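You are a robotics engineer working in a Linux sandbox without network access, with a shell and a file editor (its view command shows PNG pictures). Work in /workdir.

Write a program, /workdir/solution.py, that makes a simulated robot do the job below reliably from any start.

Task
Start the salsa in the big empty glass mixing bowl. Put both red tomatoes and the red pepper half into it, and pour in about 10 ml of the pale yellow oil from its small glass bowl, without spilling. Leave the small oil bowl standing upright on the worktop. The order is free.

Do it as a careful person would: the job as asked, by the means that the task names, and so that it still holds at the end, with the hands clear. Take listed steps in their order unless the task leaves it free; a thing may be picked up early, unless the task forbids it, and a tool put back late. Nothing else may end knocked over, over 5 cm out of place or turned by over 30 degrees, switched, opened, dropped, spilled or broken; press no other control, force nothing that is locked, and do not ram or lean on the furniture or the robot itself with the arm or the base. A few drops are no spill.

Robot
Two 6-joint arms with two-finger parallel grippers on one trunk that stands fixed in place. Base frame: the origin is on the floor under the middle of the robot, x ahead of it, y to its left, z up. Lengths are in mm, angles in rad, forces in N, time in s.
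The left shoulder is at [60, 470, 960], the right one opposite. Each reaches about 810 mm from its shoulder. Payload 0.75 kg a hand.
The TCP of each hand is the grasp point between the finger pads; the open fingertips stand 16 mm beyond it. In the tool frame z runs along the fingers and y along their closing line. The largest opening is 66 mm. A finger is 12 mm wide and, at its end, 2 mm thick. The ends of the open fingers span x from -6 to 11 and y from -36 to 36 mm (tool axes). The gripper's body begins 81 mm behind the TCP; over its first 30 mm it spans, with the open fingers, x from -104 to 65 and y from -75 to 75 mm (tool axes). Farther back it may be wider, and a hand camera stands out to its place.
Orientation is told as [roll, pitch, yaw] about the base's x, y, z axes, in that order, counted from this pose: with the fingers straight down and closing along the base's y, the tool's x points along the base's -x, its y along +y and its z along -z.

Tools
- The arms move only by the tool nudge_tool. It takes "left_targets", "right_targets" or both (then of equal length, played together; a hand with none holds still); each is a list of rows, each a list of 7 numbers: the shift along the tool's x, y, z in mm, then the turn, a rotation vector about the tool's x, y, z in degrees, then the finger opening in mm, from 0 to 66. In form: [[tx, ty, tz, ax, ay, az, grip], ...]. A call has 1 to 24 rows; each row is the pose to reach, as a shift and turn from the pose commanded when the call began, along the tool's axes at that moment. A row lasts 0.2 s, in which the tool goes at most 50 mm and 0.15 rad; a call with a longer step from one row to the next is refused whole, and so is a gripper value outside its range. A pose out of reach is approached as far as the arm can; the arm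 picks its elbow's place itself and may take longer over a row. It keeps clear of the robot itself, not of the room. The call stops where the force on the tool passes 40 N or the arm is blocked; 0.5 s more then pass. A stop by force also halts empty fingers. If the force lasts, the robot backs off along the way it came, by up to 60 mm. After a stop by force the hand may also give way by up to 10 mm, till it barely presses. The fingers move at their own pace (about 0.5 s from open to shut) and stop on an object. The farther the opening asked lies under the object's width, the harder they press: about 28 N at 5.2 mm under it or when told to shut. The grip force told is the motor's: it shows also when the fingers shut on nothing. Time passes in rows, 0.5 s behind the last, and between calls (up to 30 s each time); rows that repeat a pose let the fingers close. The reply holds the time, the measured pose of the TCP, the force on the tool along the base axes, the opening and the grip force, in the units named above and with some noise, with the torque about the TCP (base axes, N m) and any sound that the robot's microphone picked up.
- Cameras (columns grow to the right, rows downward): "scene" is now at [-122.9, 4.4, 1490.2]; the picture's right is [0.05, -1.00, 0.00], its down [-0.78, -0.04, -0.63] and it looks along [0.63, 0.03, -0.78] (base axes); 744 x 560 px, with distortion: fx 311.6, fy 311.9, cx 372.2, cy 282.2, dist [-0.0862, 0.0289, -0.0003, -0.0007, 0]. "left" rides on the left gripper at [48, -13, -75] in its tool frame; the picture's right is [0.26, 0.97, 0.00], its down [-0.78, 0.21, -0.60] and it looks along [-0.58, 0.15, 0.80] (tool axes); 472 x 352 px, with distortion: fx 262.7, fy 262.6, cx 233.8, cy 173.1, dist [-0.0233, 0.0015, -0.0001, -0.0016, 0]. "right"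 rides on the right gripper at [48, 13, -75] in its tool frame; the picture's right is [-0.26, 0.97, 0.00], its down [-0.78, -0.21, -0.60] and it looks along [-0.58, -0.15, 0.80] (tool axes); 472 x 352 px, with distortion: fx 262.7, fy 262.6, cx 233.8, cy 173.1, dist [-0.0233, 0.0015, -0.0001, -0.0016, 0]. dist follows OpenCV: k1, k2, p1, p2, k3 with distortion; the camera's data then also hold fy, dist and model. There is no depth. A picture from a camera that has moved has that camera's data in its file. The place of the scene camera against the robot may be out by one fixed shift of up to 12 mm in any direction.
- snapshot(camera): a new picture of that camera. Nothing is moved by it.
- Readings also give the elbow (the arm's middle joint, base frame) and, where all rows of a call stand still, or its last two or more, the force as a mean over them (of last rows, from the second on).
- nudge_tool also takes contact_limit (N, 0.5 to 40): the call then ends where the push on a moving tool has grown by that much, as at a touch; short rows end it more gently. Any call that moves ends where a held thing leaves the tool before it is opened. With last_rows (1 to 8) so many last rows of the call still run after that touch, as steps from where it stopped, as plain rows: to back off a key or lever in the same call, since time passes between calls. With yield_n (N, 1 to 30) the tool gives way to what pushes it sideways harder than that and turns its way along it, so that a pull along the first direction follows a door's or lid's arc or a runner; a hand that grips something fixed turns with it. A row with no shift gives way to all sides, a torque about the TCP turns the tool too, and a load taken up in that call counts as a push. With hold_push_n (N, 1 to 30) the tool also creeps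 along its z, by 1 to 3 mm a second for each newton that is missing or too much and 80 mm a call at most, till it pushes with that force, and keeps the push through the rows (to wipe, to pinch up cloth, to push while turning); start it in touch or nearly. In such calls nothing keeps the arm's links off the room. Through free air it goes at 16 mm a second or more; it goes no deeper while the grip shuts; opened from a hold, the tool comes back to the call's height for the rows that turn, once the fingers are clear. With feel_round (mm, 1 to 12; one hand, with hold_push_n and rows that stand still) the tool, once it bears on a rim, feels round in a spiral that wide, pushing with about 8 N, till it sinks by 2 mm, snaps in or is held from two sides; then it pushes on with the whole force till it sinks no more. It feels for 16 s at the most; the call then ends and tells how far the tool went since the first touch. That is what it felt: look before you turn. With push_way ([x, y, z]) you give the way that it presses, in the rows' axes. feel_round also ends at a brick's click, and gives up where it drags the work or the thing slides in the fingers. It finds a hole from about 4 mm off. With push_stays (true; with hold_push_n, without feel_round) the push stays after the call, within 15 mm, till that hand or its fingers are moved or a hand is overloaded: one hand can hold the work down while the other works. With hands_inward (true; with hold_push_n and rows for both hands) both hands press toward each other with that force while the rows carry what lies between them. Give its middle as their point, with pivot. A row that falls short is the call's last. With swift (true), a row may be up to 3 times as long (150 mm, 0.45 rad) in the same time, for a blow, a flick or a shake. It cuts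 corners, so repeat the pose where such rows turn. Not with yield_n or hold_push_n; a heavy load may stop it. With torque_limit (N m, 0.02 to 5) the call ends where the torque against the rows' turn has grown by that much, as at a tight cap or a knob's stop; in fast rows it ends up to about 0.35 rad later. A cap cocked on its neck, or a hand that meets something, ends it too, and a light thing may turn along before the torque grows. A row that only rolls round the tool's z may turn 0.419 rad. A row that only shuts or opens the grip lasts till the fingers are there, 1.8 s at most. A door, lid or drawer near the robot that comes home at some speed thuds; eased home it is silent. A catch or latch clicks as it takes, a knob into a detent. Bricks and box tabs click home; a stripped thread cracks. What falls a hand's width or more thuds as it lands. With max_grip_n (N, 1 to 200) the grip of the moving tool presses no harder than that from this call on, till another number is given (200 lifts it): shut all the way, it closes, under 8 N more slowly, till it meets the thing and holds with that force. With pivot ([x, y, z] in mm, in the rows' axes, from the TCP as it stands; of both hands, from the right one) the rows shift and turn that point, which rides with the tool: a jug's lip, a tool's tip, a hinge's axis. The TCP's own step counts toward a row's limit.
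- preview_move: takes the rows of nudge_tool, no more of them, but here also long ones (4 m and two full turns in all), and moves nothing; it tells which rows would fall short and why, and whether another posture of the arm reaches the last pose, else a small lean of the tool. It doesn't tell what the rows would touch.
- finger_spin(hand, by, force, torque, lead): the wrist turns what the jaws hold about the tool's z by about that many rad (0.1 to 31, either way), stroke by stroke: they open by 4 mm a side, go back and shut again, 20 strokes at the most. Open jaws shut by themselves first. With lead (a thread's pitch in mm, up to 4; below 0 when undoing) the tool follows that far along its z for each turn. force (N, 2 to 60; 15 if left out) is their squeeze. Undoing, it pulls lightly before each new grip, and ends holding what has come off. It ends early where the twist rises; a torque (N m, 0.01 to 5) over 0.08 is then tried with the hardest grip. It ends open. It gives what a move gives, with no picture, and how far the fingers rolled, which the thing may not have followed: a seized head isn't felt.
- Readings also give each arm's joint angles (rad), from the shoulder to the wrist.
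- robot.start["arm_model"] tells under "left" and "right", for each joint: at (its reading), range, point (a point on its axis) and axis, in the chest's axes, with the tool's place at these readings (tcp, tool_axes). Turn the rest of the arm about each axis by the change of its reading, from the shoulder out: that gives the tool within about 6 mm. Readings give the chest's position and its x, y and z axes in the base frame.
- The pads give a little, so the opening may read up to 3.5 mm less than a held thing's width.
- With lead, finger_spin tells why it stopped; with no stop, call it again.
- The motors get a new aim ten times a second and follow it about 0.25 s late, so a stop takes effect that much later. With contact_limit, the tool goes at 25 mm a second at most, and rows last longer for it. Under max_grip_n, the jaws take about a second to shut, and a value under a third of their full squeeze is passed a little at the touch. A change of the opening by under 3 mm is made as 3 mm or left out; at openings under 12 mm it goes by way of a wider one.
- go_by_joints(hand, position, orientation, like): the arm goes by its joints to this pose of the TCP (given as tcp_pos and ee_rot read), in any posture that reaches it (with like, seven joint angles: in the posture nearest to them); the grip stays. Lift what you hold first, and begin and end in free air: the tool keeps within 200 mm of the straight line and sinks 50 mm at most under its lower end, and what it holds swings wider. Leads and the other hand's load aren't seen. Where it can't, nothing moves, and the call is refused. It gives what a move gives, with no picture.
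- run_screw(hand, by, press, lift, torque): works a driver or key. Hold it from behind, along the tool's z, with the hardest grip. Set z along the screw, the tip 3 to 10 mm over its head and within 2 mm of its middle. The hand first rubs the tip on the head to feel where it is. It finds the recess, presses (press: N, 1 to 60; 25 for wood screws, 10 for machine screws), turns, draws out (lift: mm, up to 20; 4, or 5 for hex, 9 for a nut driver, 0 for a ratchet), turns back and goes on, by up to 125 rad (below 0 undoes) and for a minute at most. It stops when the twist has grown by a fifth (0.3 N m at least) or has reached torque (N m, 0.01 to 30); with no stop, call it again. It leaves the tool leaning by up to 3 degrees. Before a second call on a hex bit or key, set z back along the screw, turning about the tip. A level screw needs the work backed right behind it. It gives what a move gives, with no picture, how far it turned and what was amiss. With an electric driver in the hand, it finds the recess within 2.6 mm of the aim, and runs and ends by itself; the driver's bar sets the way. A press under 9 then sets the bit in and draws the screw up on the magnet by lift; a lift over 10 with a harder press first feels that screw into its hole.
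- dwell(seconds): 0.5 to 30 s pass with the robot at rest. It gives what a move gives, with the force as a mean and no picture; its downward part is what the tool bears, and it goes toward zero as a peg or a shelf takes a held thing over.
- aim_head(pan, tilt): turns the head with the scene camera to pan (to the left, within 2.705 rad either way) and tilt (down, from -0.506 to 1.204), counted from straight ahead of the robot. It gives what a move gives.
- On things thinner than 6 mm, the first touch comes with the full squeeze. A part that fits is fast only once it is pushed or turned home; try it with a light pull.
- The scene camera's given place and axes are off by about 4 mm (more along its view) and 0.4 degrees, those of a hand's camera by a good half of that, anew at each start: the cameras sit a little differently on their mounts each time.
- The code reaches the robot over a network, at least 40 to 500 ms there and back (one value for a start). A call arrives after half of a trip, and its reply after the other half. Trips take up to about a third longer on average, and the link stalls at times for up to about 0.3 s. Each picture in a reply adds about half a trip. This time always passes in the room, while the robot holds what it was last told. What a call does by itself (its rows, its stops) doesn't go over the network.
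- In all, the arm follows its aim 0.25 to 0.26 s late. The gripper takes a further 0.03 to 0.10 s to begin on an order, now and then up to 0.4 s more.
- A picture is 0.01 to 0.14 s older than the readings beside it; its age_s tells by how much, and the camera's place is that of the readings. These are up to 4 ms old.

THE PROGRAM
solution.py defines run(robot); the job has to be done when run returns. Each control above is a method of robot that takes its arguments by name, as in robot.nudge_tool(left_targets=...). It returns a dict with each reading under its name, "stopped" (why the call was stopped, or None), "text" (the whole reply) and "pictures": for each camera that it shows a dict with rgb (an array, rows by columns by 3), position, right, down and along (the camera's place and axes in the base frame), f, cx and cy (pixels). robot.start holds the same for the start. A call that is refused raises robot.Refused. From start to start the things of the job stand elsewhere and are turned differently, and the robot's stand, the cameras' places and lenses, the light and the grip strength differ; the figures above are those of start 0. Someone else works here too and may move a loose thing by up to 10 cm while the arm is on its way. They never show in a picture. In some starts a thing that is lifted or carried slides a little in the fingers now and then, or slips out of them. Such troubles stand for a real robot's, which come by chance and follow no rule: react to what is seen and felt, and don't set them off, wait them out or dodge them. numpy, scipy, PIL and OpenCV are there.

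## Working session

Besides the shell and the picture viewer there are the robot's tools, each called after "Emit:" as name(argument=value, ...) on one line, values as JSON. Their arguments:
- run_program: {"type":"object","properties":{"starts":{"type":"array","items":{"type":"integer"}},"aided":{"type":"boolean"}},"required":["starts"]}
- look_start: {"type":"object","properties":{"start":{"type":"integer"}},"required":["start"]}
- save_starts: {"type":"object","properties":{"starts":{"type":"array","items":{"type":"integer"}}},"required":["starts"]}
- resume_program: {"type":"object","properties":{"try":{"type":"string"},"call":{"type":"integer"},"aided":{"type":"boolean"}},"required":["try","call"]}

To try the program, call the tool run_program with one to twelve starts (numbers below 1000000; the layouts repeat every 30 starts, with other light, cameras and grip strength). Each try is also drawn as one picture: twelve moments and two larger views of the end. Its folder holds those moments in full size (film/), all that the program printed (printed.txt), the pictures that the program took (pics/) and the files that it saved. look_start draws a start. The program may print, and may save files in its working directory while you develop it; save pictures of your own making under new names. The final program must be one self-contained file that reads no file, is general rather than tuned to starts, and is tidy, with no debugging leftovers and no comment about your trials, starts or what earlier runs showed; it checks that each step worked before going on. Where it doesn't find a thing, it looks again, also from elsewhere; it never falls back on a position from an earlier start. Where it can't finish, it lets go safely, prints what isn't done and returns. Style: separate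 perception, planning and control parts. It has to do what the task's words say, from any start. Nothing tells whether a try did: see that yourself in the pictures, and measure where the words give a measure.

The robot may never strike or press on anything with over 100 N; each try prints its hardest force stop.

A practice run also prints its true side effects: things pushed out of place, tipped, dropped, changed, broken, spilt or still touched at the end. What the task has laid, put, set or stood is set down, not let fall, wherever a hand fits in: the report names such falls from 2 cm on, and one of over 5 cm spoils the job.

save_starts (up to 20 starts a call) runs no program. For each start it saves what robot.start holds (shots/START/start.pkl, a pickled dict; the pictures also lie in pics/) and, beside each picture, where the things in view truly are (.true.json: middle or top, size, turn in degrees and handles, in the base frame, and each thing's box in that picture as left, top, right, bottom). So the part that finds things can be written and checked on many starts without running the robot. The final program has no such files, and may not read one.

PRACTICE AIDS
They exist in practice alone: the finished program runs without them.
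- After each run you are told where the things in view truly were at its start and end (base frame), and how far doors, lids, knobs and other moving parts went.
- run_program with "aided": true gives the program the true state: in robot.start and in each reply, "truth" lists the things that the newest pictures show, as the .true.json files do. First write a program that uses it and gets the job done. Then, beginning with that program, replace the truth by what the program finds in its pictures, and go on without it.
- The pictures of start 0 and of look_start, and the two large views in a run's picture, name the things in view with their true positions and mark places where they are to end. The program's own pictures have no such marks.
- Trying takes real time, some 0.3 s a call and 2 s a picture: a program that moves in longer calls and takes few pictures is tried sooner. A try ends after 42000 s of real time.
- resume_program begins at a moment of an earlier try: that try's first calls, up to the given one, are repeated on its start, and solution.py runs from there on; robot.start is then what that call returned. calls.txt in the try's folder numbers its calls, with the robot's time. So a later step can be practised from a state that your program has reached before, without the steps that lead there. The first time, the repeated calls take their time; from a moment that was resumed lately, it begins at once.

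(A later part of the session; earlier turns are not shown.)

```bash
cd /workdir && cat src/f_job.py
```

```text
# ---------------------------------------------------------------- control: the job

OIL_WANTED = 10.0
GENTLE_GRIP, PINCH_GRIP = 4.5, 25.0
SLANTS = [(0, 0), (0, 0), (0.25, 0), (-0.2, 0.15), (0, -0.25), (0, 0.25)]


def planned(plan, what):
    if plan is None:
        raise Trouble(f"no way was found to {what}")
    return plan


class Job:
    def __init__(self, robot):
        self.robot = robot
        self.arms = [Arm(robot, "right"), Arm(robot, "left")]
        self.survey = None
        self.oil_arm, self.oil_radii, self.close_radii, self.oil_standing = None, [], [], True
        self.tipped, self.extra_tilt = False, -0.017
        self.put_in, self.attempts = 0, []

    # ------------------------------------------------------------ looking

    def park(self):
        for arm in self.arms:
            arm.park()

    def room(self, without=None):
        lumps = [(thing.centre, 25, TOP + 46) if thing.kind == "tomato" else (thing.centre, 36, TOP + 31)
                 for thing in self.survey.vegetables]
        if self.survey.oil is not None:
            lumps.append((self.survey.oil, 43, TOP + SMALL_HEIGHT))
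        room = Room(self.survey.bowl, lumps)
        return room if without is None else room.without(without)

    def nearest_first(self, point):
        return sorted(self.arms, key=lambda arm: norm(point - arm.chain.shoulder))

    def look_at(self, arm, target, slant=(0, 0)):
        """An empty hand's picture of the target from above, taken into the survey."""
        arm.withdraw()
        arm.grip = OPEN
        room = None if self.survey.bowl is None else self.room()
        arm.travel(planned(arm.planner.viewpoint(room, target, slant), "look at a spot"))
        view = arm.look(self.survey.worktop)
        self.survey.update(view)
        return view

    def search(self, found):
        """Looks from the head, then from each hand all over the worktop, until found() is true."""
        self.park()
        for _ in range(2):
            self.survey.update()
            if found():
                return True
        for arm in self.arms:
            for x, y in ((350, 350), (560, 350), (520, 130), (350, 110)):
                self.look_at(arm, np.array([x, -y * arm.mirror, TOP]))
                if found():
                    self.park()
                    return True
            arm.park()
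        return False

    def get_bearings(self):
        """Maps the worktop and looks for the mixing bowl. Tells whether it was found."""
        self.park()
        self.survey = Survey(self.robot)
        for arm in self.arms:
            arm.look(self.survey.worktop)
        return self.search(lambda: self.survey.bowl is not None)

    # ------------------------------------------------------------ carrying

    def enter_bowl(self, arm, plan):
        """Takes the load along the way in of plan(), and plans anew if the mixing bowl is moved. Returns the plan."""
        for _ in range(5):
            bowl, chosen = self.survey.bowl, plan()
            arm.travel(chosen.way_in[0])
            arm.look(self.survey.worktop)
            if not self.survey.update(holding=arm.holds) or norm(self.survey.bowl - bowl) > 7:
                continue
            arm.descend(*chosen.way_in[1:], step=10, swing=0.03, within=2.5)
            self.survey.update(holding=arm.holds)
            if norm(self.survey.bowl - bowl) <= 7:
                return chosen
            arm.withdraw()
        raise Trouble("the mixing bowl was not seen standing still")

    def put_down(self, arm):
        """Sets what the hand holds back on the worktop, and takes the hand away."""
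        arm.withdraw()
        name, grasp = arm.holds, arm.grasp
        grasp = arm.planner.put_back(self.room(without=grasp.place()), grasp) or grasp
        arm.travel(grasp.way_out[2])
        arm.look(self.survey.worktop)
        arm.descend(grasp.way_out[1], step=12, within=2)
        arm.descend(grasp.pose, step=3, within=1.5)
        arm.let_go(grasp.opening)
        if name == "oil bowl":
            self.survey.oil = at_height(grasp.place(), TOP + 15)
        arm.way_back = grasp.way_in[::-1]
        arm.withdraw()

    # ------------------------------------------------------------ the oil

    def oil_in_bowl(self, gauging):
        return oil_volume(self.oil_radii[gauging] / self.oil_arm.calibration.scale())

    def oil_poured(self):
        return self.oil_in_bowl(0) - self.oil_in_bowl(-1) if self.oil_radii else 0.0

    def gauge_oil(self, arm):
        """Measures the oil in the standing small bowl, and returns the bowl's foot."""
        readings = []
        for slant in SLANTS:
            view = self.look_at(arm, self.survey.oil, slant)
            result = measure_oil(view, self.survey.oil, arm.calibration.scale())
            if result and view.located:
                foot = result[0]
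                self.survey.oil = foot + 15 * UP
                readings = [reading for reading in readings if norm(reading[0] - foot) < 4]
                if unit(view.pose.p - foot)[2] > 0.88:
                    readings.append(result)
            if sum(share > 0.8 for _, _, share in readings) >= 2:
                break
        if not readings:
            self.survey.not_oil.append(self.survey.oil)
            self.survey.oil = None
            raise Trouble("the oil could not be measured")
        feet, radii, shares = zip(*readings)
        self.oil_radii.append(np.average(radii, weights=np.array(shares) ** 8))
        self.oil_standing = True
        return feet[-1]

    def pouring_tilt(self):
        radius = np.mean(self.oil_radii[:1] + self.close_radii[:2]) / self.oil_arm.calibration.scale()
        return pouring_tilt(oil_volume(radius) - OIL_WANTED) + self.extra_tilt

    def pinch_oil_bowl(self, arm, foot):
        """Takes the small bowl by its wall, and returns its pose on the tool."""
        grasp = planned(arm.planner.pinch(self.room(without=foot), foot, self.pouring_tilt()), "take the oil bowl")
        arm.grip = grasp.opening
        arm.travel(grasp.way_in[0])
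        for pose, step, within, allowed in zip(grasp.way_in[1:], (16, 8), (2, 1.2), (4, 3)):
            arm.descend(pose, step=step, within=within)
            result = measure_oil(arm.look(self.survey.worktop), foot + 15 * UP, arm.calibration.scale())
            if result is None or norm(result[0] - foot) > allowed:
                raise Trouble("the oil bowl is no longer where it was")
            if len(self.oil_radii) == 1:
                self.close_radii.append(result[1])
        arm.take("oil bowl", grasp, PINCH_GRIP, 1, 9)
        held = arm.pose.inverse() @ Pose(foot, np.eye(3))
        arm.grasp = Grasp(grasp.way_in[:2] + [arm.pose], grasp.way_out, grasp.opening, held.outer(SMALL_BOWL_SHAPE))
        arm.way_back, self.oil_standing = grasp.way_out, False
        arm.go(grasp.way_out[1], step=6, swing=0.02)
        arm.withdraw()
        return held

    def tip_oil_bowl(self, arm, held):
        """Carries the held bowl over the mixing bowl, tilts it till it keeps what it should, and rights it again."""
        pour = self.enter_bowl(arm, lambda: planned(
            arm.planner.pour(self.room(without=self.survey.oil), arm.pose, held, self.pouring_tilt()), "pour"))
        tilt = self.pouring_tilt()
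        try:
            arm.go(*pour.tilting(0.3, tilt), step=5, swing=0.026)
            self.robot.dwell(seconds=5)
            self.tipped = True
        finally:
            arm.go(*arm.rest_of(pour.tilting(tilt, 0.3)), step=5, swing=0.03)

    def pour_oil(self):
        """One round of gauging and pouring. Tells whether enough oil is in."""
        if self.survey.oil is None and not self.search(lambda: self.survey.oil is not None):
            raise Trouble("the oil bowl was not found")
        arm = self.oil_arm = self.nearest_first(self.survey.oil)[0]
        foot = self.gauge_oil(arm)
        if self.oil_poured() > OIL_WANTED - 2:
            return True
        if self.tipped:
            self.tipped, self.extra_tilt = False, self.extra_tilt + 0.014 * min(OIL_WANTED - self.oil_poured(), 3)
        self.tip_oil_bowl(arm, self.pinch_oil_bowl(arm, foot))
        self.put_down(arm)
        return False

    # ------------------------------------------------------------ the vegetables

    def choose_arms(self, thing, contents):
        """The arm that takes the thing, and the one that can lay it low into the mixing bowl."""
        room, routes = self.room(without=thing.centre), []
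        for taker in self.nearest_first(thing.centre):
            grasp = taker.planner.grasp_vegetable(room, thing)
            others = [arm for arm in self.arms if arm is not taker and thing.kind == "tomato"]
            for layer in [taker] + others if grasp else []:
                release = layer.planner.release(room, room.bowl + contents, grasp.shape, OPEN)
                if release and release.fall < 20 and layer is taker:
                    return taker, layer
                if release:
                    routes.append((release.fall + 12 * (layer is not taker), taker, layer))
        return planned(min(routes, key=lambda route: route[0], default=None), f"move the {thing.kind}")[1:]

    def take_vegetable(self, arm, thing):
        for slant in SLANTS[1:4]:
            view = self.look_at(arm, thing.centre, slant)
            near = [other for other in find_vegetables(view) if norm(other.centre - thing.centre) < 25]
            if near and view.located:
                break
        else:
            raise Trouble(f"the {thing.kind} is no longer where it was")
        thing = near[0]
        grasp = planned(arm.planner.grasp_vegetable(self.room(without=thing.centre), thing), f"take the {thing.kind}")
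        arm.travel(grasp.way_in[0])
        arm.descend(grasp.way_in[1], step=16, within=2)
        grasp = grasp.shifted(self.offset(arm, thing.kind, grasp.pose.outer(grasp.shape), 8))
        arm.descend(grasp.pose, step=8, within=1.5)
        self.offset(arm, thing.kind, grasp.pose.outer(grasp.shape), 9)
        arm.take(thing.kind, grasp, GENTLE_GRIP, 25, OPEN - 1)
        self.survey.vegetables = [other for other in self.survey.vegetables if norm(other.centre - thing.centre) > 35]
        arm.way_back = grasp.way_out
        arm.withdraw()

    def offset(self, arm, kind, points, allowed):
        """How far the hand's camera sees a vegetable from the points at which it is expected."""
        shift = vegetable_shift(arm.look(self.survey.worktop), points)
        if shift is None or norm(shift) > allowed:
            raise Trouble(f"the {kind} is no longer where it was")
        return shift

    def hand_over(self, giver, taker):
        """Passes a tomato to the hand that reaches better into the mixing bowl."""
        ball = giver.grasp.shape.mean(0)
        offer, take = planned(giver.planner.meeting(taker.planner, self.survey.bowl, ball), "pass the tomato on")
        grasp = planned(taker.planner.free_place(self.room()), "lay the tomato aside if need be")
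        giver.travel(offer)
        giver.look(self.survey.worktop)
        giver.go(offer, within=2)
        taker.travel(take.shifted(-70 * take.R[:, 2]))
        taker.look(self.survey.worktop)
        taker.descend(take.shifted(-45 * take.R[:, 2]), step=12, within=2)
        shift = self.offset(taker, "tomato", giver.pose.outer(giver.grasp.shape), 14)
        taker.descend(take.shifted(shift), step=8, within=1.5)
        self.offset(taker, "tomato", giver.pose.outer(giver.grasp.shape) + shift, 8)
        taker.take("tomato", grasp, GENTLE_GRIP, 35, 56)
        taker.way_back, giver.way_back = [], [offer, offer.shifted(-70 * offer.R[:, 2])]
        giver.let_go(OPEN)
        giver.park()

    def lay_in_bowl(self, arm, contents):
        opening = min(OPEN, round(arm.width) + 14)
        release = self.enter_bowl(arm, lambda: planned(
            arm.planner.release(self.room(), self.survey.bowl + contents, arm.grasp.shape, opening), "reach into the bowl"))
        arm.descend(release.pose, step=6, within=3)
        arm.let_go(opening)
        arm.withdraw()

    def add_vegetable(self):
        """One round of looking and moving a vegetable. Tells whether none is left outside the bowl."""
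        if not self.search(lambda: self.survey.vegetables or self.put_in >= 3) or not self.survey.vegetables:
            return True
        thing = min(self.survey.vegetables, key=lambda thing: (
            sum(norm(thing.centre - place) < 40 for place in self.attempts) // 2, thing.kind != "tomato", thing.centre[0]))
        self.attempts.append(thing.centre)
        area, balls = bowl_contents(self.survey.scene, self.survey.bowl)
        contents = np.reshape(balls, (-1, 3))
        taker, layer = self.choose_arms(thing, contents)
        self.take_vegetable(taker, thing)
        try:
            if layer is not taker:
                self.hand_over(taker, layer)
            self.lay_in_bowl(layer, contents)
        finally:
            self.clear_hands()
            self.put_in += bowl_contents(self.survey.scene, self.survey.bowl)[0] > area + 500
        return False

    # ------------------------------------------------------------ the whole

    def clear_hands(self):
        """Sets down whatever is held, takes both hands out of the way and looks again."""
        for arm in sorted(self.arms, key=lambda arm: arm.holds is not None):
            for _ in range(4):
                try:
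                    if arm.holds:
                        self.put_down(arm)
                    arm.park()
                    break
                except (Trouble, self.robot.Refused):
                    arm.way_back = [arm.pose, arm.planner.raised(arm.pose, hand_shape(OPEN, arm.mirror))]
        if self.survey:
            self.survey.update()

    def repeat(self, step, rounds):
        """Repeats a step until it reports success; after trouble the hands are cleared and the next round looks anew."""
        for _ in range(rounds):
            try:
                if step():
                    return True
            except (Trouble, self.robot.Refused) as trouble:
                print(f"Trying again: {trouble}.")
                self.clear_hands()
            if any(arm.holds for arm in self.arms):
                break
        return False

    def left_to_do(self):
        left = [f"the {arm.holds} could not be set down" for arm in self.arms if arm.holds]
        left += [f"a {thing.kind} lies outside the bowl" for thing in self.survey.vegetables]
        if self.put_in + len(self.survey.vegetables) < 3:
            left.append(f"only {self.put_in} of the three vegetables were seen to go in")
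        if not self.oil_standing:
            left.append("the oil bowl was not seen standing again, so the oil that went in is not known")
        elif abs(self.oil_poured() - OIL_WANTED) > 3:
            left.append(f"{self.oil_poured():.0f} ml of oil went in instead of {OIL_WANTED:.0f}")
        return left


def run(robot):
    job = Job(robot)
    if not job.repeat(job.get_bearings, 2):
        print("Not done: the mixing bowl was not found.")
        return
    job.repeat(job.pour_oil, 7)
    job.repeat(job.add_vegetable, 10)
    job.clear_hands()
    left = job.left_to_do()
    print("Not done: " + "; ".join(left) + "." if left else f"Done, with {job.oil_poured():.1f} ml of oil.")
```

```bash
cd /workdir && cat src/d_plan.py
```

```text
# ---------------------------------------------------------------- planning: shapes and obstacles

BOWL_FLOOR = TOP + 6
SAFE = TOP + BIG_HEIGHT + 20     # things travel above this height
LIP_HEIGHT = BIG_HEIGHT + 44     # over the worktop, when pouring: all of the small bowl stays above the big one's rim
PAD = np.array([3.3, 0.0, 0.0])  # the middle between the finger pads, on the tool
BALL = PAD + [0.0, 0.0, 6.0]     # the middle of a held tomato, on the tool


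def along(corners, spacing):
    """Points on the lines from corner to corner."""
    corners = np.array(corners, float)
    return np.vstack([np.linspace(a, b, int(norm(b - a) / spacing) + 2) for a, b in zip(corners, corners[1:])])


def rings(levels, count=16):
    return np.vstack([radius * heading(np.arange(count) * 2 * np.pi / count) + height * UP for radius, height in levels])


@lru_cache(None)
def hand_shape(opening, mirror):
    """Points on the hand's outline, in the tool's frame."""
    finger = [(16, -1, 9, 36), (0, -7, 11, 41), (-20, -14, 17, 49), (-40, -21, 25, 59), (-55, -27, 29, 62), (-72, -23, 21, 60)]
    parts = [along([(level[edge], side * (level[3] - (OPEN - opening) / 2), level[0]) for level in finger], 10)
             for edge in (1, 2) for side in (-1, 1)]
    boxes = [(-23, 23, -76, 76, (-79, -99)), (-30, 30, -30, 30, (-79,)), (38, 62, 2, 22, (-72, -92)),
             (-112, -60, -23, 23, (-96, -136)), (-42, 25, -25, 25, (-99, -135)), (-28, 28, -28, 28, (-165, -200))]
    for x0, x1, y0, y1, levels in boxes:
        parts += [along([(x0, y0, z), (x1, y0, z), (x1, y1, z), (x0, y1, z), (x0, y0, z)], 16) for z in levels]
    return np.unique(np.vstack(parts), axis=0) * [1, mirror, 1]


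def vegetable_shape(thing):
    """Points on a vegetable as it lies."""
    if thing.kind == "tomato":
        return thing.centre + 24.5 * rings([(np.cos(a), 0.92 * np.sin(a)) for a in np.linspace(-1.5, 1.5, 7)], 10)
    outline = thing.outline[::max(1, len(thing.outline) // 16)] - thing.centre
    return thing.centre + np.vstack([outline * share - UP * depth for share, depth in ((1, 0), (0.9, 13), (0.6, 24), (0.25, 28))])


SMALL_BOWL_SHAPE = rings([(25, 0), (33, 12), (38, 26), (41, 29), (41, 38)])


class Room:
    """What a hand has to keep clear of: the mixing bowl's wall, and lumps given as (middle, radius, top)."""

    WALL = np.array([(0, 3), (48, 3), (60, 11), (73, 26), (83, 41), (90, 56), (95, 72), (97, 80), (100, 84), (100, 96)])
    GAPS = cv2.distanceTransform(cv2.polylines(np.ones((300, 300), np.uint8), [WALL.astype(np.int32)], False, 0),
                                 cv2.DIST_L2, 5) - 3

    def __init__(self, bowl, lumps=()):
        self.bowl = bowl
        self.lumps = np.array([(*centre[:2], radius, top) for centre, radius, top in lumps]).reshape(-1, 4)

    def without(self, point):
        return Room(self.bowl, [(lump, lump[2], lump[3]) for lump in self.lumps if norm(lump[:2] - point[:2]) > 25])

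    def clearance(self, points):
        """The least gap between these points and any obstacle; below 0 where they meet one."""
        points = points[points[:, 2] < SAFE]
        if len(points) == 0:
            return 20.0
        radius = np.hypot(points[:, 0] - self.bowl[0], points[:, 1] - self.bowl[1])
        gap = self.GAPS[np.clip(points[:, 2] - TOP + 0.5, 0, 299).astype(int), np.minimum(radius + 0.5, 299).astype(int)].min()
        if len(self.lumps):
            aside = norm(points[:, None, :2] - self.lumps[:, :2]) - self.lumps[:, 2]
            gap = min(gap, np.maximum(aside, points[:, None, 2] - self.lumps[:, 3]).min())
        return float(gap)

    def resting_heights(self, contents, places, shapes, margin):
        """How low each shape's origin can come over each place, over the bowl and the balls that lie in it."""
        grid = plane_grid(self.bowl - 250, self.bowl + 250, 2, 0)[..., :2]
        profile = TOP + np.where(self.GAPS < margin, np.arange(300)[:, None], 0).max(0)
        floor = profile[np.minimum(norm(grid - self.bowl[:2]) + 0.5, 299).astype(int)]
        for ball in contents:
            rise = (TOMATO_RADIUS + margin / 2) ** 2 - norm(grid - ball[:2]) ** 2
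            floor = np.maximum(floor, (ball[2] + np.sqrt(np.abs(rise))) * (rise > 0))
        heights = []
        for place in places:
            cells = np.clip((place[:, None, :2] + shapes[..., :2] - grid[0, 0]) / 2 + 0.5, 0, 249).astype(int)
            heights.append((floor[cells[..., 0], cells[..., 1]] - shapes[..., 2]).max(1))
        return np.array(heights)

    def cost(self, way, shape, wanted=10.0):
        """What it costs to move the shape along the way: nothing with the wanted gap, everything with none."""
        gap = self.clearance(way[-1].outer(shape))
        if gap > 0:
            for pose in subdivide(way, 15, 0.15):
                gap = min(gap, self.clearance(pose.outer(shape)))
        return np.inf if gap <= 0 else (max(0.0, wanted - gap) / 4) ** 2


def subdivide(way, step, swing):
    poses = [way[0]]
    for a, b in zip(way, way[1:]):
        distance, angle = a.gap(b)
        count = int(max(distance / step, angle / swing)) + 1
        poses += [a.toward(b, (k + 1) / count) for k in range(count)]
    return poses


# ---------------------------------------------------------------- planning: ways of one hand

def cheapest(costs, complete, tries=20000):
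    """The best plan, or None. complete(index, spare) gives a candidate's extra cost and plan, or None."""
    best, best_cost = None, np.inf
    for flat in np.argsort(costs, axis=None)[:tries]:
        index = np.unravel_index(flat, costs.shape)
        if costs[index] >= best_cost - 0.1:
            break
        result = complete(*index, best_cost - costs[index])
        if result:
            best_cost, best = costs[index] + result[0], result[1]
    return best


class Grasp:
    """How to take a thing: the way in, the way out, the opening, and the thing's shape on the tool."""

    def __init__(self, way_in, way_out, opening, shape):
        self.way_in, self.way_out, self.opening, self.shape = way_in, way_out, opening, shape
        self.pose = way_in[-1]

    def place(self):
        return self.pose.outer(self.shape).mean(0)

    def shifted(self, shift):
        return Grasp(*([pose.shifted(shift) for pose in way] for way in (self.way_in, self.way_out)), self.opening, self.shape)


class Release:
    """How to lay a thing into the mixing bowl: the way in, the pose in which to let go, and how far it then drops."""

    def __init__(self, way_in, pose, fall):
        self.way_in, self.pose, self.fall = way_in, pose, fall


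class Planner:
    """Searches for poses and ways that one arm can reach and that keep clear of the room."""

    LEANS = (0.15, 0.3, 0.42, 0.54, 0.66, 0.78, 0.9, 1.0)

    def __init__(self, calibration, mirror):
        self.calibration, self.chain, self.mirror = calibration, calibration.chain, mirror
        # The reach that is left unused: in a stretched arm the joints' friction reads as a force that stops it.
        self.spare = 25.0
        turns = [(0.0, 0.0)] + [(side, lean) for lean in self.LEANS for side in np.arange(-6, 6) * np.pi / 6]
        self.axes = np.array([tool_axes(side, lean, side - twist) for side, lean in turns for twist in np.arange(-7, 8) * 0.39])

    def azimuth(self, point):
        return bearing(point - self.calibration.shoulder())

    def axes_at(self, point):
        return turn(UP * self.azimuth(point)) @ self.axes

    def strain(self, places, axes):
        """How awkward tool poses are: leaning, twisted or near the end of the arm's reach. Infinite beyond it."""
        arm = places + axes @ self.chain.wrist - self.calibration.shoulder()
        spare = self.calibration.reach() - norm(arm)
        side = np.cross(UP, unit(arm * [1, 1, 0]))
        lean = np.arccos(np.clip(-axes[..., 2, 2], -1, 1))
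        twist = np.arctan2(np.sum(axes[..., 0] * side, -1), np.sum(axes[..., 1] * side, -1))
        cost = (lean / 0.6) ** 2 + (np.sum(axes[..., 2] * side, -1) / 0.6) ** 2 + (twist / 1.8) ** 2
        return np.where(spare > self.spare, cost + (np.maximum(55 - spare, 0) / 22) ** 2, np.inf)

    def spare_reach(self, pose):
        return self.calibration.reach() - norm(pose.outer(self.chain.wrist) - self.calibration.shoulder())

    def within_reach(self, pose, spare):
        """The pose, drawn level toward the shoulder until that much of the arm's reach is left."""
        arm = pose.outer(self.chain.wrist) - self.calibration.shoulder()
        allowed = np.sqrt(max((self.calibration.reach() - spare) ** 2 - arm[2] ** 2, 0))
        return pose.shifted(-unit(at_height(arm, 0)) * max(0.0, norm(arm[:2]) - allowed))

    def lifted(self, pose, height):
        """A pose that much higher, in which the arm is not stretched farther than is easy, or than it was."""
        return self.within_reach(pose.shifted(UP * height), np.clip(self.spare_reach(pose), self.spare, 45))

    def raised(self, pose, shape):
        return self.lifted(pose, max(0.0, SAFE - pose.outer(shape)[:, 2].min()))

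    def can_follow(self, way):
        q = None
        for pose in subdivide(way, 60, 0.4):
            q = self.calibration.joints(pose, q)
            if q is None or not self.chain.allows(q, 0.07) or q[4] < 0.25:
                return False
        return True

    def crossing(self, q, goal, shape):
        """Poses from these readings to the goal's posture, on a way by the joints that stays high."""
        end = self.calibration.joints(goal)
        if end is None:
            raise Trouble("a pose is out of reach")
        shares = np.linspace(0, 1, int(np.abs(end - q).max() / 0.15) + 3)
        for arch in np.arange(0, 0.5, 0.05):
            way = [self.calibration.tool(q + t * (end - q) - np.eye(6)[1] * arch * np.sin(np.pi * t)) for t in shares]
            lowest = [pose.outer(shape)[:, 2].min() for pose in way]
            if min(lowest) > min(lowest[0], lowest[-1], SAFE) - 3:
                break
        return way[1:-1] + [goal]

    def viewpoint(self, room, target, slant=(0, 0)):
        """A high pose from which the camera sees the target between the open fingers, from above or at a slant."""
        camera, hand, axes = self.calibration.camera_on_tool(), hand_shape(OPEN, self.mirror), self.axes_at(target)
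        sights = axes @ camera.R @ unit(np.array([0, -0.33, 1]))
        drop = ((camera.p - hand) @ axes[:, 2].T).max(0)
        distances = np.maximum(205, (SAFE + drop - target[2]) / np.maximum(-sights[:, 2], 0.1))
        places = target - sights * distances[:, None] - axes @ camera.p
        costs = self.strain(places, axes) + 12 * norm(sights - [*slant, -1]) ** 2

        def complete(i, spare):
            line = target - sights[i] * np.arange(30, 150, 8)[:, None]
            extra = 0 if room is None else np.clip(25 - Room(room.bowl).clearance(line), 0, 25) / 10
            pose = Pose(places[i], axes[i])
            return (extra, pose) if extra < spare and self.can_follow([pose]) else None

        return cheapest(costs, complete)

    def complete_grasp(self, room, pose, opening, back, body, spare):
        """The extra cost and the Grasp that end at this pose, or None. The body is the thing's shape as it lies."""
        hand = hand_shape(opening, self.mirror)
        if pose.outer(hand)[:, 2].min() < TOP + 3 or room.clearance(pose.outer(hand)) <= 0:
            return None
        near = pose.shifted(-back * pose.R[:, 2])
        way_in = [self.raised(near, hand), near, pose]
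        cost = room.cost(way_in, hand)
        if cost >= spare:
            return None
        # What stands under the mixing bowl's rim is first drawn out from under it.
        overhang = max(0.0, BIG_RIM + 12 - norm((body - room.bowl)[:, :2]).min())
        free = pose.shifted(12 * UP + overhang * unit(at_height(body.mean(0) - room.bowl, 0)))
        shape = pose.inner(body)
        loaded = np.vstack([hand, shape])
        way_out = [pose, free, self.raised(free, loaded)]
        cost += room.cost(way_out[1:], loaded, 6)
        if cost >= spare or not self.can_follow(way_in + way_out[1:]):
            return None
        return cost, Grasp(way_in, way_out, opening, shape)

    def grasp_vegetable(self, room, thing):
        if thing.kind == "tomato":
            axes = self.axes_at(thing.centre)
            middles, costs = thing.centre + 3 * UP - 3 * axes[:, :, 2], (axes[:, 2, 1] / 0.35) ** 2
        else:
            options = [(middle, tool_axes(angle + flip - np.pi / 2, lean), cost)
                       for middle, angle, cost in spans(thing) for flip in (0, np.pi) for lean in np.arange(-0.9, 0.91, 0.15)]
            if not options:
                return None
            middles, axes, costs = map(np.array, zip(*options))
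        places, body = middles - axes @ PAD, vegetable_shape(thing)
        return cheapest(costs + self.strain(places, axes),
                        lambda i, spare: self.complete_grasp(room, Pose(places[i], axes[i]), OPEN, 52, body, spare))

    def release(self, room, contents, shape, opening):
        """The Release that lays the held shape lowest into the mixing bowl, or None."""
        hand, axes = hand_shape(opening, self.mirror), self.axes_at(room.bowl)
        axes = axes[self.strain(room.bowl + 50 * UP - 45 * heading(self.azimuth(room.bowl)), axes) < 6]
        spots = np.vstack([rings([(radius, 0)], max(1, radius // 3)) for radius in (0, 16, 26, 34, 42, 50)])
        places = room.bowl + spots[:, None] - axes @ shape.mean(0)
        for points, margin, first in ((shape, 3, True), (hand[hand[:, 2] > -140], 6, False)):
            heights = room.resting_heights(contents, places, points @ axes.transpose(0, 2, 1), margin)
            places[..., 2] = heights if first else np.maximum(places[..., 2], heights)
        falls = places[..., 2] + (shape @ axes[:, 2].T).min(0) - BOWL_FLOOR
        # The first thing goes to one side, which leaves room for the others.
        aside = norm(spots - 40 * heading(self.azimuth(room.bowl) + 1.1 * self.mirror)) / 16
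        costs = (falls / 8) ** 2 + 0.4 * self.strain(places, axes) + (norm(spots) / 60 if len(contents) else aside)[:, None] ** 2
        loaded = np.vstack([hand, shape])

        def complete(k, i, spare):
            pose = Pose(places[k, i], axes[i])
            way = [self.raised(pose, loaded), self.lifted(pose, 35), pose]
            cost = room.cost(way[:2] + [way[1].toward(pose, 0.8)], loaded, 6)
            return (cost, Release(way[:2], pose, falls[k, i])) if cost < spare and self.can_follow(way) else None

        return cheapest(np.where(falls < 44, costs, np.inf), complete, 1500)

    def meeting(self, other, bowl, ball):
        """Poses near the mixing bowl in which this hand offers the ball on its tool and the other takes it; or None."""
        offer = tool_axes(self.mirror * np.pi / 2, 1.0, self.mirror * np.pi / 2)
        take = tool_axes(other.mirror * np.pi / 2, 1.0, np.pi)
        spots = np.linspace(at_height(bowl, SAFE + 45), [300, 0, SAFE + 45], 16)
        costs = self.strain(spots - offer @ ball, offer) + other.strain(spots - take @ BALL, take) + norm(spots - spots[0]) / 60

        def complete(i, spare):
            poses = Pose(spots[i] - offer @ ball, offer), Pose(spots[i] - take @ BALL, take)
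            return (0, poses) if self.can_follow(poses[:1]) and other.can_follow(poses[1:]) else None

        return cheapest(costs, complete)

    def free_place(self, room):
        """A Grasp, to be run backward, that lays a tomato on a free spot on this arm's side of the mixing bowl; or None."""
        for offset in plane_grid((0, 170), (90, 330), 40, 22).reshape(-1, 3):
            ball = Vegetable("tomato", room.bowl + offset * [1, -self.mirror, 1], None)
            grasp = room.clearance(vegetable_shape(ball)) > 10 and self.grasp_vegetable(room, ball)
            if grasp:
                return grasp
        return None

    def pinch(self, room, foot, tilt):
        """A Grasp of the small bowl by its wall, from which it can be poured into the mixing bowl."""
        options = []
        for side in self.azimuth(foot) + np.arange(24) * np.pi / 12:
            outward = heading(side)
            fingers, closing = -np.cos(0.3) * UP - np.sin(0.3) * outward, np.cos(0.3) * outward - np.sin(0.3) * UP
            square = np.column_stack([np.cross(self.mirror * closing, fingers), self.mirror * closing, fingers])
            pad = foot + SMALL_HEIGHT * UP + 40.3 * outward + 8 * fingers
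            for slant in (0, 0.25, -0.25, 0.5, -0.5, 0.75, -0.75):
                axes = turn(closing * slant) @ square
                options.append((pad - axes @ (PAD + [0, 0, 8]), axes, (slant / 0.25) ** 2))
        places, axes, costs = map(np.array, zip(*options))

        def complete(i, spare):
            result = self.complete_grasp(room, Pose(places[i], axes[i]), 22, 40, foot + SMALL_BOWL_SHAPE, spare)
            if result:
                grasp = result[1]
                if self.pour(room, grasp.way_out[-1], grasp.pose.inverse() @ Pose(foot, np.eye(3)), tilt):
                    return result
            return None

        return cheapest(costs + self.strain(places, axes), complete)

    def put_back(self, room, grasp):
        """The Grasp, run backward, that sets its thing down on the nearest free spot; or None."""
        for shift in rings([(0, 0)], 1).tolist() + rings([(25, 0), (50, 0), (75, 0)], 12).tolist():
            pose = grasp.pose.shifted(shift)
            body = pose.outer(grasp.shape)
            result = room.clearance(body) > 0 and self.complete_grasp(room, pose, grasp.opening, 45, body, np.inf)
            if result:
                return result[1]
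        return None

    def pour(self, room, start, held, tilt):
        """A Pour for the small bowl that sits on the tool as held, carried upright from the start pose."""
        loaded = np.vstack([hand_shape(4, self.mirror), held.outer(SMALL_BOWL_SHAPE)])
        pinched, outward = bearing(held.inner(PAD)), turn(UP * self.azimuth(room.bowl))
        sides = [(side, ((abs(side) - 1.9) / 0.5) ** 2 + 1.5 * (side < 0)) for side in (1.55, 1.9, 2.3, 2.7, -1.55, -1.9, -2.3)]
        spots = np.vstack([rings([(radius, LIP_HEIGHT)], max(1, radius // 5)) for radius in (0, 25, 42)]) @ outward.T
        pours, costs = [], []
        for side, cost in sides:
            spout = held @ Pose(np.zeros(3), turn(UP * (pinched + self.mirror * side)))
            for swing in np.arange(-12, 13) * 0.2:
                pours.append(Pour(spout, bearing(start.R @ spout.R[:, 0]) + swing, room.bowl))
                costs.append(cost + (swing / 2) ** 2)
        strain = 0
        for angle in (0.3, tilt + 0.12):
            poses = [pour.pose(angle) for pour in pours]
            strain += 0.5 * self.strain(spots[:, None] + [pose.p for pose in poses], np.array([pose.R for pose in poses]))
        costs = strain + costs + (norm(spots[:, None, :2]) / 35) ** 2

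        def complete(k, i, spare):
            pour = Pour(pours[i].spout, pours[i].direction, room.bowl + spots[k])
            if room.clearance(pour.pose(tilt).outer(loaded)) <= 0:
                return None
            pour.way_in = [self.raised(pour.pose(0), loaded), pour.pose(0.3)]
            way = pour.way_in + pour.tilting(0.3, tilt + 0.12)
            cost = room.cost(way, loaded, 12)
            return (cost, pour) if cost < spare and self.can_follow([start] + way) else None

        return cheapest(costs, complete, 3000)


class Pour:
    """Tool poses that tilt the small bowl about its lip. The spout is the bowl's pose on the tool, x toward the lip."""

    def __init__(self, spout, direction, lip):
        self.spout, self.direction, self.lip, self.way_in = spout, direction, lip, []

    def pose(self, tilt):
        axes = turn(UP * self.direction) @ turn([0, tilt, 0])
        return Pose(self.lip - axes @ [SMALL_RIM, 0, SMALL_HEIGHT], axes) @ self.spout.inverse()

    def tilting(self, start, end):
        return [self.pose(tilt) for tilt in np.linspace(start, end, int(abs(end - start) / 0.12) + 2)[1:]]


def pouring_tilt(volume):
    """The tilt at which the small bowl keeps just this much oil."""
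    return np.radians(np.interp(volume, [2, 6.5, 10, 14.6, 20.5, 28, 38, 50], [65, 55, 50, 45, 40, 35, 30, 25]))


def spans(thing):
    """Where the fingers can close across an outline: the middle, the closing line's bearing, and a cost."""
    outline = along(np.vstack([thing.outline, thing.outline[:1]]), 1.0) - thing.centre
    for angle in np.arange(0, np.pi, 0.13):
        closing, aside = heading(angle), heading(angle + np.pi / 2)
        depth, offset = outline @ closing, outline @ aside
        for shift in np.arange(-12, 13, 3):
            strips = [depth[np.abs(offset - shift - nudge) < 8] for nudge in (-3, 0, 3)]
            if min(map(len, strips)) == 0:
                continue
            ends = np.array([(strip.min(), strip.max()) for strip in strips])
            width, slopes = ends[1, 1] - ends[1, 0], (ends[2] - ends[0]) / 6
            if 30 < width < OPEN - 4:
                cost = (max(width - 52, 0) / 4) ** 2 + np.sum((slopes / 0.25) ** 2) + (shift / 9) ** 2
                yield thing.centre + closing * ends[1].mean() + aside * shift - 3 * UP, angle, cost
```

```bash
cd /workdir && cat src/c_find.py
```

```text
# ---------------------------------------------------------------- perception: the things of the job

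ZONE = np.array([[200.0, -540.0], [830.0, 480.0]])     # the part of the worktop that the hands can reach
MOVED = 130.0                                          # how far a thing may have been moved between two looks
TOMATO_RADIUS = 23.5
PEPPER_HEIGHT = 29.0
BIG_RIM, BIG_HEIGHT = 102.0, 98.0
SMALL_RIM, SMALL_HEIGHT = 39.5, 38.0


def in_zone(point):
    return bool(np.all(point[:2] > ZONE[0]) and np.all(point[:2] < ZONE[1]))


def in_sight(view, centre):
    return view.shows(centre + 42 * heading(np.arange(16)[None] * np.pi / 8)).mean() > 0.8


def disc_kernel(inner, outer, step):
    n = int(outer / step) + 1
    x, y = np.mgrid[-n:n + 1, -n:n + 1] * step
    return x, y, ((np.hypot(x, y) >= inner) & (np.hypot(x, y) <= outer)).astype(np.float32)


def convolve(image, kernel):
    return cv2.filter2D(image.astype(np.float32), -1, kernel, borderType=cv2.BORDER_CONSTANT)


def fit_circle(points, centre, radius, scale):
    fit = least_squares(lambda x: norm(points[:, :2] - x[:2]) - x[2], [centre[0], centre[1], radius],
                        loss="cauchy", f_scale=scale)
    return at_height(fit.x, centre[2]), fit.x[2], np.abs(fit.fun)


def find_mixing_bowl(views, last=None):
    """The middle of the big bowl's foot, from the edges that run round its rim; or None. Where it was last is favoured."""
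    step = 2.0
    points = plane_grid(ZONE[0] - BIG_RIM, ZONE[1] + BIG_RIM, step, TOP + BIG_HEIGHT)
    x, y, _ = disc_kernel(0, BIG_RIM + 8, step)
    ring = np.exp(-0.5 * ((np.hypot(x, y) - BIG_RIM) / 2.5) ** 2)
    ring /= ring.sum()
    twice = 2 * np.arctan2(y, x)
    score, cover = 0.0, 0.0
    for view in views:
        seen = cv2.erode(view.shows(points).astype(np.uint8), np.ones((3, 3), np.uint8)) > 0
        if not seen.any():
            continue
        grey = blur(view.grey, max(0.3, 0.4 * step * view.f / (view.pose.p[2] - TOP)))
        gx, gy = np.gradient(blur(view.sample(grey, points, cv2.INTER_CUBIC), 0.5))
        energy = blur(gx * gx + gy * gy, 1)
        weight = seen / (energy + 2 * np.median(energy[seen]) + 1e-9)
        score += convolve(blur(gx * gx - gy * gy, 1) * weight, ring * np.cos(twice))
        score += convolve(blur(2 * gx * gy, 1) * weight, ring * np.sin(twice))
        cover += convolve(seen, ring)
    if not np.any(cover):
        return None
    score /= np.maximum(cover, 0.8 * cover.max())
    if last is not None:
        distance = norm((points - last)[..., :2])
        score += 0.08 * (distance < 7) - 0.1 * (distance > MOVED)
    best = np.unravel_index(score.argmax(), score.shape)
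    rival = score[norm(points - points[best]) > 30].max()
    return at_height(points[best], TOP) if score[best] > max(0.25, 1.2 * rival) else None


def spot_oil(view, not_at, last=None):
    """Roughly where a pale yellow disc lies on bare worktop, near where it was last and outside the given circles; or None."""
    step = 2.0
    points = plane_grid(ZONE[0] - 60, ZONE[1] + 60, step, TOP + 15)
    seen = view.shows(points)
    if not seen.any():
        return None
    tint = view.sample(blur(view.tint, 1), points)
    tint -= masked_blur(tint, seen & (np.abs(tint - np.median(tint[seen])) < 0.05), 30)
    oily = np.clip(tint / 0.06, 0, 1) * seen

    def share(mask, inner, outer):
        kernel = disc_kernel(inner, outer, step)[2]
        return convolve(mask, kernel) / np.maximum(convolve(seen, kernel), 0.6 * kernel.sum())

    score = share(oily * (tint < 0.3), 0, 27) - 2 * share(oily, 38, 60)
    for centre, radius in not_at:
        score[norm((points - centre)[..., :2]) < radius] = 0
    if last is not None:
        score[norm(points - last) > MOVED] = 0
    best = np.unravel_index(score.argmax(), score.shape)
    return points[best] if score[best] > 0.45 and in_zone(points[best]) else None


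def oil_level(radius):
    """The oil's height over the small bowl's foot when its surface has this radius."""
    return 16.1 + (radius - 32.45) / 0.68


def oil_volume(radius):
    return 28.0 + np.pi * (radius ** 3 - 32.45 ** 3) / (3 * 0.68) / 1000


def oil_edge(view, centre, radius, reach):
    """Points near the circle where the oil's tint ends."""
    angles, step = np.linspace(0, 2 * np.pi, 120, endpoint=False), 0.2
    offsets = np.arange(-reach - 2, reach + 2, step)
    points = centre + heading(angles)[:, None] * (radius + offsets)[:, None]
    tint = np.pad(view.sample(view.tint, points), ((6, 6), (0, 0)), mode="wrap")
    fall = -np.gradient(cv2.GaussianBlur(tint, (0, 0), sigmaX=3, sigmaY=1)[6:-6], axis=1) / step
    edge = []
    for angle, row, seen in zip(angles, fall, view.shows(points)):
        k = 10 + row[10:-10].argmax()
        if seen[max(k - 8, 0):k + 9].all() and row[k] > max(0.012, row[k - 1], row[k + 1]):
            edge.append(centre + heading(angle) * (radius + offsets[k] + step * peak_offset(*row[k - 1:k + 2])))
    return np.reshape(edge, (-1, 3))


def measure_oil(view, rough, scale):
    """The standing small bowl's foot, the radius of the oil in it, and the share of its edge that was seen; or None."""
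    centre, radius = rough, 31.0
    for reach in (9, 4, 2, 1.5):
        centre = view.on_plane(view.project(centre), TOP + scale * oil_level(radius / scale))
        edge = oil_edge(view, centre, radius, reach)
        if len(edge) < 30:
            return None
        centre, radius, misses = fit_circle(edge, centre, radius, reach / 6)
        if not 22 < radius < 38:
            return None
    share = np.sum(misses < 0.5) / 120
    return (at_height(centre, TOP), radius, share) if share > 0.3 else None


class Vegetable:
    """A red thing: its kind, its middle, and its outline from above."""

    def __init__(self, kind, centre, outline):
        self.kind, self.centre, self.outline = kind, centre, outline


def redness(view):
    ratio = blur(np.log((view.rgb[..., 0] + 8) / (view.rgb[..., 1] + 8)), 0.6)
    return ratio - np.median(ratio[view.free > 0])


def red_patches(view, points):
    """Which of a grid's points look red."""
    red = view.sample(redness(view), points) > 0.55
    return cv2.morphologyEx(red.astype(np.uint8), cv2.MORPH_OPEN, np.ones((3, 3), np.uint8)) > 0


def round_things(outline, tolerance):
    """The middles of tomato-sized circles that follow most of their length along a flat outline."""
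    found = []
    for start in outline[::max(1, len(outline) // 10)]:
        guess = at_height(start + TOMATO_RADIUS * unit(outline.mean(0) - start), 0)
        near = outline[norm(outline - guess[:2]) < 1.35 * TOMATO_RADIUS]
        centre, radius, _ = fit_circle(near, guess, TOMATO_RADIUS, tolerance)
        rim = outline[np.abs(norm(outline - centre[:2]) - radius) < tolerance] - centre[:2]
        sectors = len(set(np.floor(np.arctan2(rim[:, 1], rim[:, 0]) / (np.pi / 12))))
        if sectors >= 17 and abs(radius - TOMATO_RADIUS) < 3.5 and all(norm(centre - other) > 20 for other in found):
            found.append(centre)
    return found


def find_vegetables(view):
    """The tomatoes and the pepper half in a picture."""
    ratio, found = redness(view), []
    mask = cv2.morphologyEx((ratio > 0.55).astype(np.uint8), cv2.MORPH_OPEN, np.ones((3, 3), np.uint8))
    mask = cv2.morphologyEx(mask, cv2.MORPH_CLOSE, np.ones((3, 3), np.uint8))
    for contour in cv2.findContours(mask, cv2.RETR_EXTERNAL, cv2.CHAIN_APPROX_NONE)[0]:
        pixels = contour[:, 0].astype(float)
        centre = view.on_plane(pixels.mean(0), TOP + 22)
        if len(pixels) < 16 or not in_zone(centre):
            continue
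        pixels += 0.5 * unit(pixels - pixels.mean(0) + 1e-6)
        # The outline as seen square on, in mm at the thing's distance.
        sight, rays = unit(centre - view.pose.p), view.rays(pixels)
        across = unit(np.cross(sight, view.pose.R[:, 1]))
        frame = Pose(centre, np.column_stack([across, np.cross(sight, across), sight]))
        flat = frame.inner(view.pose.p + rays * (norm(centre - view.pose.p) / (rays @ sight))[:, None])[:, :2]
        size = np.sqrt(cv2.contourArea(flat.astype(np.float32)) / np.pi)
        around = view.on_plane(view.project(frame.outer(np.c_[1.3 * flat, np.zeros(len(flat))])), TOP)[None]
        seen = view.shows(around)
        if not 18 < size < 45 or not seen.any() or np.percentile(view.sample(ratio, around)[seen], 30) > 0.2:
            continue
        balls = round_things(flat, 0.7 + 0.25 * norm(centre - view.pose.p) / view.f)
        if len(balls) == 2 or (balls and size < 1.13 * TOMATO_RADIUS):
            for ball in balls:
                middle = view.on_plane(view.project(frame.outer(ball)), TOP + 22)
                found.append(Vegetable("tomato", middle, middle + TOMATO_RADIUS * heading(np.arange(24) * np.pi / 12)))
        elif size > 24:
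            outline = view.on_plane(pixels, TOP + PEPPER_HEIGHT)
            # From aside the near flank shows below the cut face; take it off the outline.
            away = unit(at_height(sight, 0))
            facing = np.clip(-2 * unit(outline - outline.mean(0)) @ away, 0, 1)
            outline += facing[:, None] * away * 24 * (-1 / sight[2] - 1)
            moments = cv2.moments(outline[:, :2].astype(np.float32))
            middle = np.array([moments["m10"] / moments["m00"], moments["m01"] / moments["m00"], TOP + PEPPER_HEIGHT])
            found.append(Vegetable("pepper half", middle, outline))
    return found


def vegetable_shift(view, points):
    """How far, on the level, a red thing lies from these points on its skin; None if it is not near them."""
    centre, reach, half = points.mean(0), 16, 56
    grid = plane_grid(centre - half - reach, centre + half + reach + 0.5, 1.0, centre[2])
    red = red_patches(view, grid)
    evidence = red.astype(np.float32) - (view.shows(grid) & ~red)
    outline = (view.on_plane(view.project(points), centre[2]) - centre + half)[:, 1::-1]
    expected = cv2.fillConvexPoly(np.zeros((2 * half + 1,) * 2, np.float32), cv2.convexHull(np.round(outline).astype(np.int32)), 1)
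    pattern = 2 * expected - cv2.dilate(expected, cv2.getStructuringElement(cv2.MORPH_ELLIPSE, (13, 13)))
    fit = blur(cv2.matchTemplate(evidence, pattern, cv2.TM_CCORR), 1.5)
    best = np.array(np.unravel_index(fit.argmax(), fit.shape))
    seen = cv2.matchTemplate(np.abs(evidence), np.abs(pattern), cv2.TM_CCORR)[tuple(best)]
    if fit.max() < 0.55 * seen or seen < 0.35 * expected.sum() or np.abs(best - reach).max() == reach:
        return None
    return at_height(best - reach, 0)


def bowl_contents(view, bowl):
    """The red area in the mixing bowl, and the middles of balls that cover it, counted from the bowl's foot."""
    points = plane_grid(bowl - 90, bowl + 90, 2.0, TOP + 28)
    red = red_patches(view, points) & (norm((points - bowl)[..., :2]) < 80)
    depth, balls = 2 * cv2.distanceTransform(red.astype(np.uint8), cv2.DIST_L2, 5), []
    while depth.max() > 12:
        balls.append(points[np.unravel_index(blur(depth, 1).argmax(), depth.shape)] - bowl)
        depth[norm(points - bowl - balls[-1]) < 26] = 0
    return 4.0 * red.sum(), balls


class Survey:
    """Where the things of the job are, by the newest pictures that show them."""

    def __init__(self, robot):
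        self.robot = robot
        robot.aim_head(pan=0.0, tilt=0.75)
        self.scene = self.from_head()
        self.worktop = Worktop(self.scene)
        self.bowl, self.oil, self.vegetables, self.not_oil = None, None, [], []

    def from_head(self):
        return View(self.robot.snapshot(camera="scene")["pictures"]["scene"])

    def update(self, *hand_views, holding=None):
        """Takes in a new picture from the head, and those given. Tells whether they show the mixing bowl."""
        self.scene = self.from_head()
        views = [*hand_views, self.scene]
        bowl = find_mixing_bowl(views if self.bowl is None else views[-1:], self.bowl)
        if bowl is not None:
            self.bowl = bowl
        if self.bowl is not None and holding != "oil bowl":
            self.update_oil(views)
        if self.bowl is not None and holding in (None, "oil bowl"):
            self.update_vegetables(views)
        return bowl is not None

    def update_oil(self, views):
        not_at = [(self.bowl, BIG_RIM)] + [(spot, 40) for spot in self.not_oil]
        spots = (spot_oil(view, not_at, self.oil) for view in views if self.oil is None or in_sight(view, self.oil))
        self.oil = next((spot for spot in spots if spot is not None), self.oil)

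    def update_vegetables(self, views):
        hidden = [thing for thing in self.vegetables if not any(in_sight(view, thing.centre) for view in views)]
        self.vegetables = []
        for thing in sum(map(find_vegetables, views), []) + hidden:
            outside = norm((thing.centre - self.bowl)[:2]) > 78
            if outside and all(norm(thing.centre - other.centre) > 35 for other in self.vegetables):
                self.vegetables.append(thing)
```

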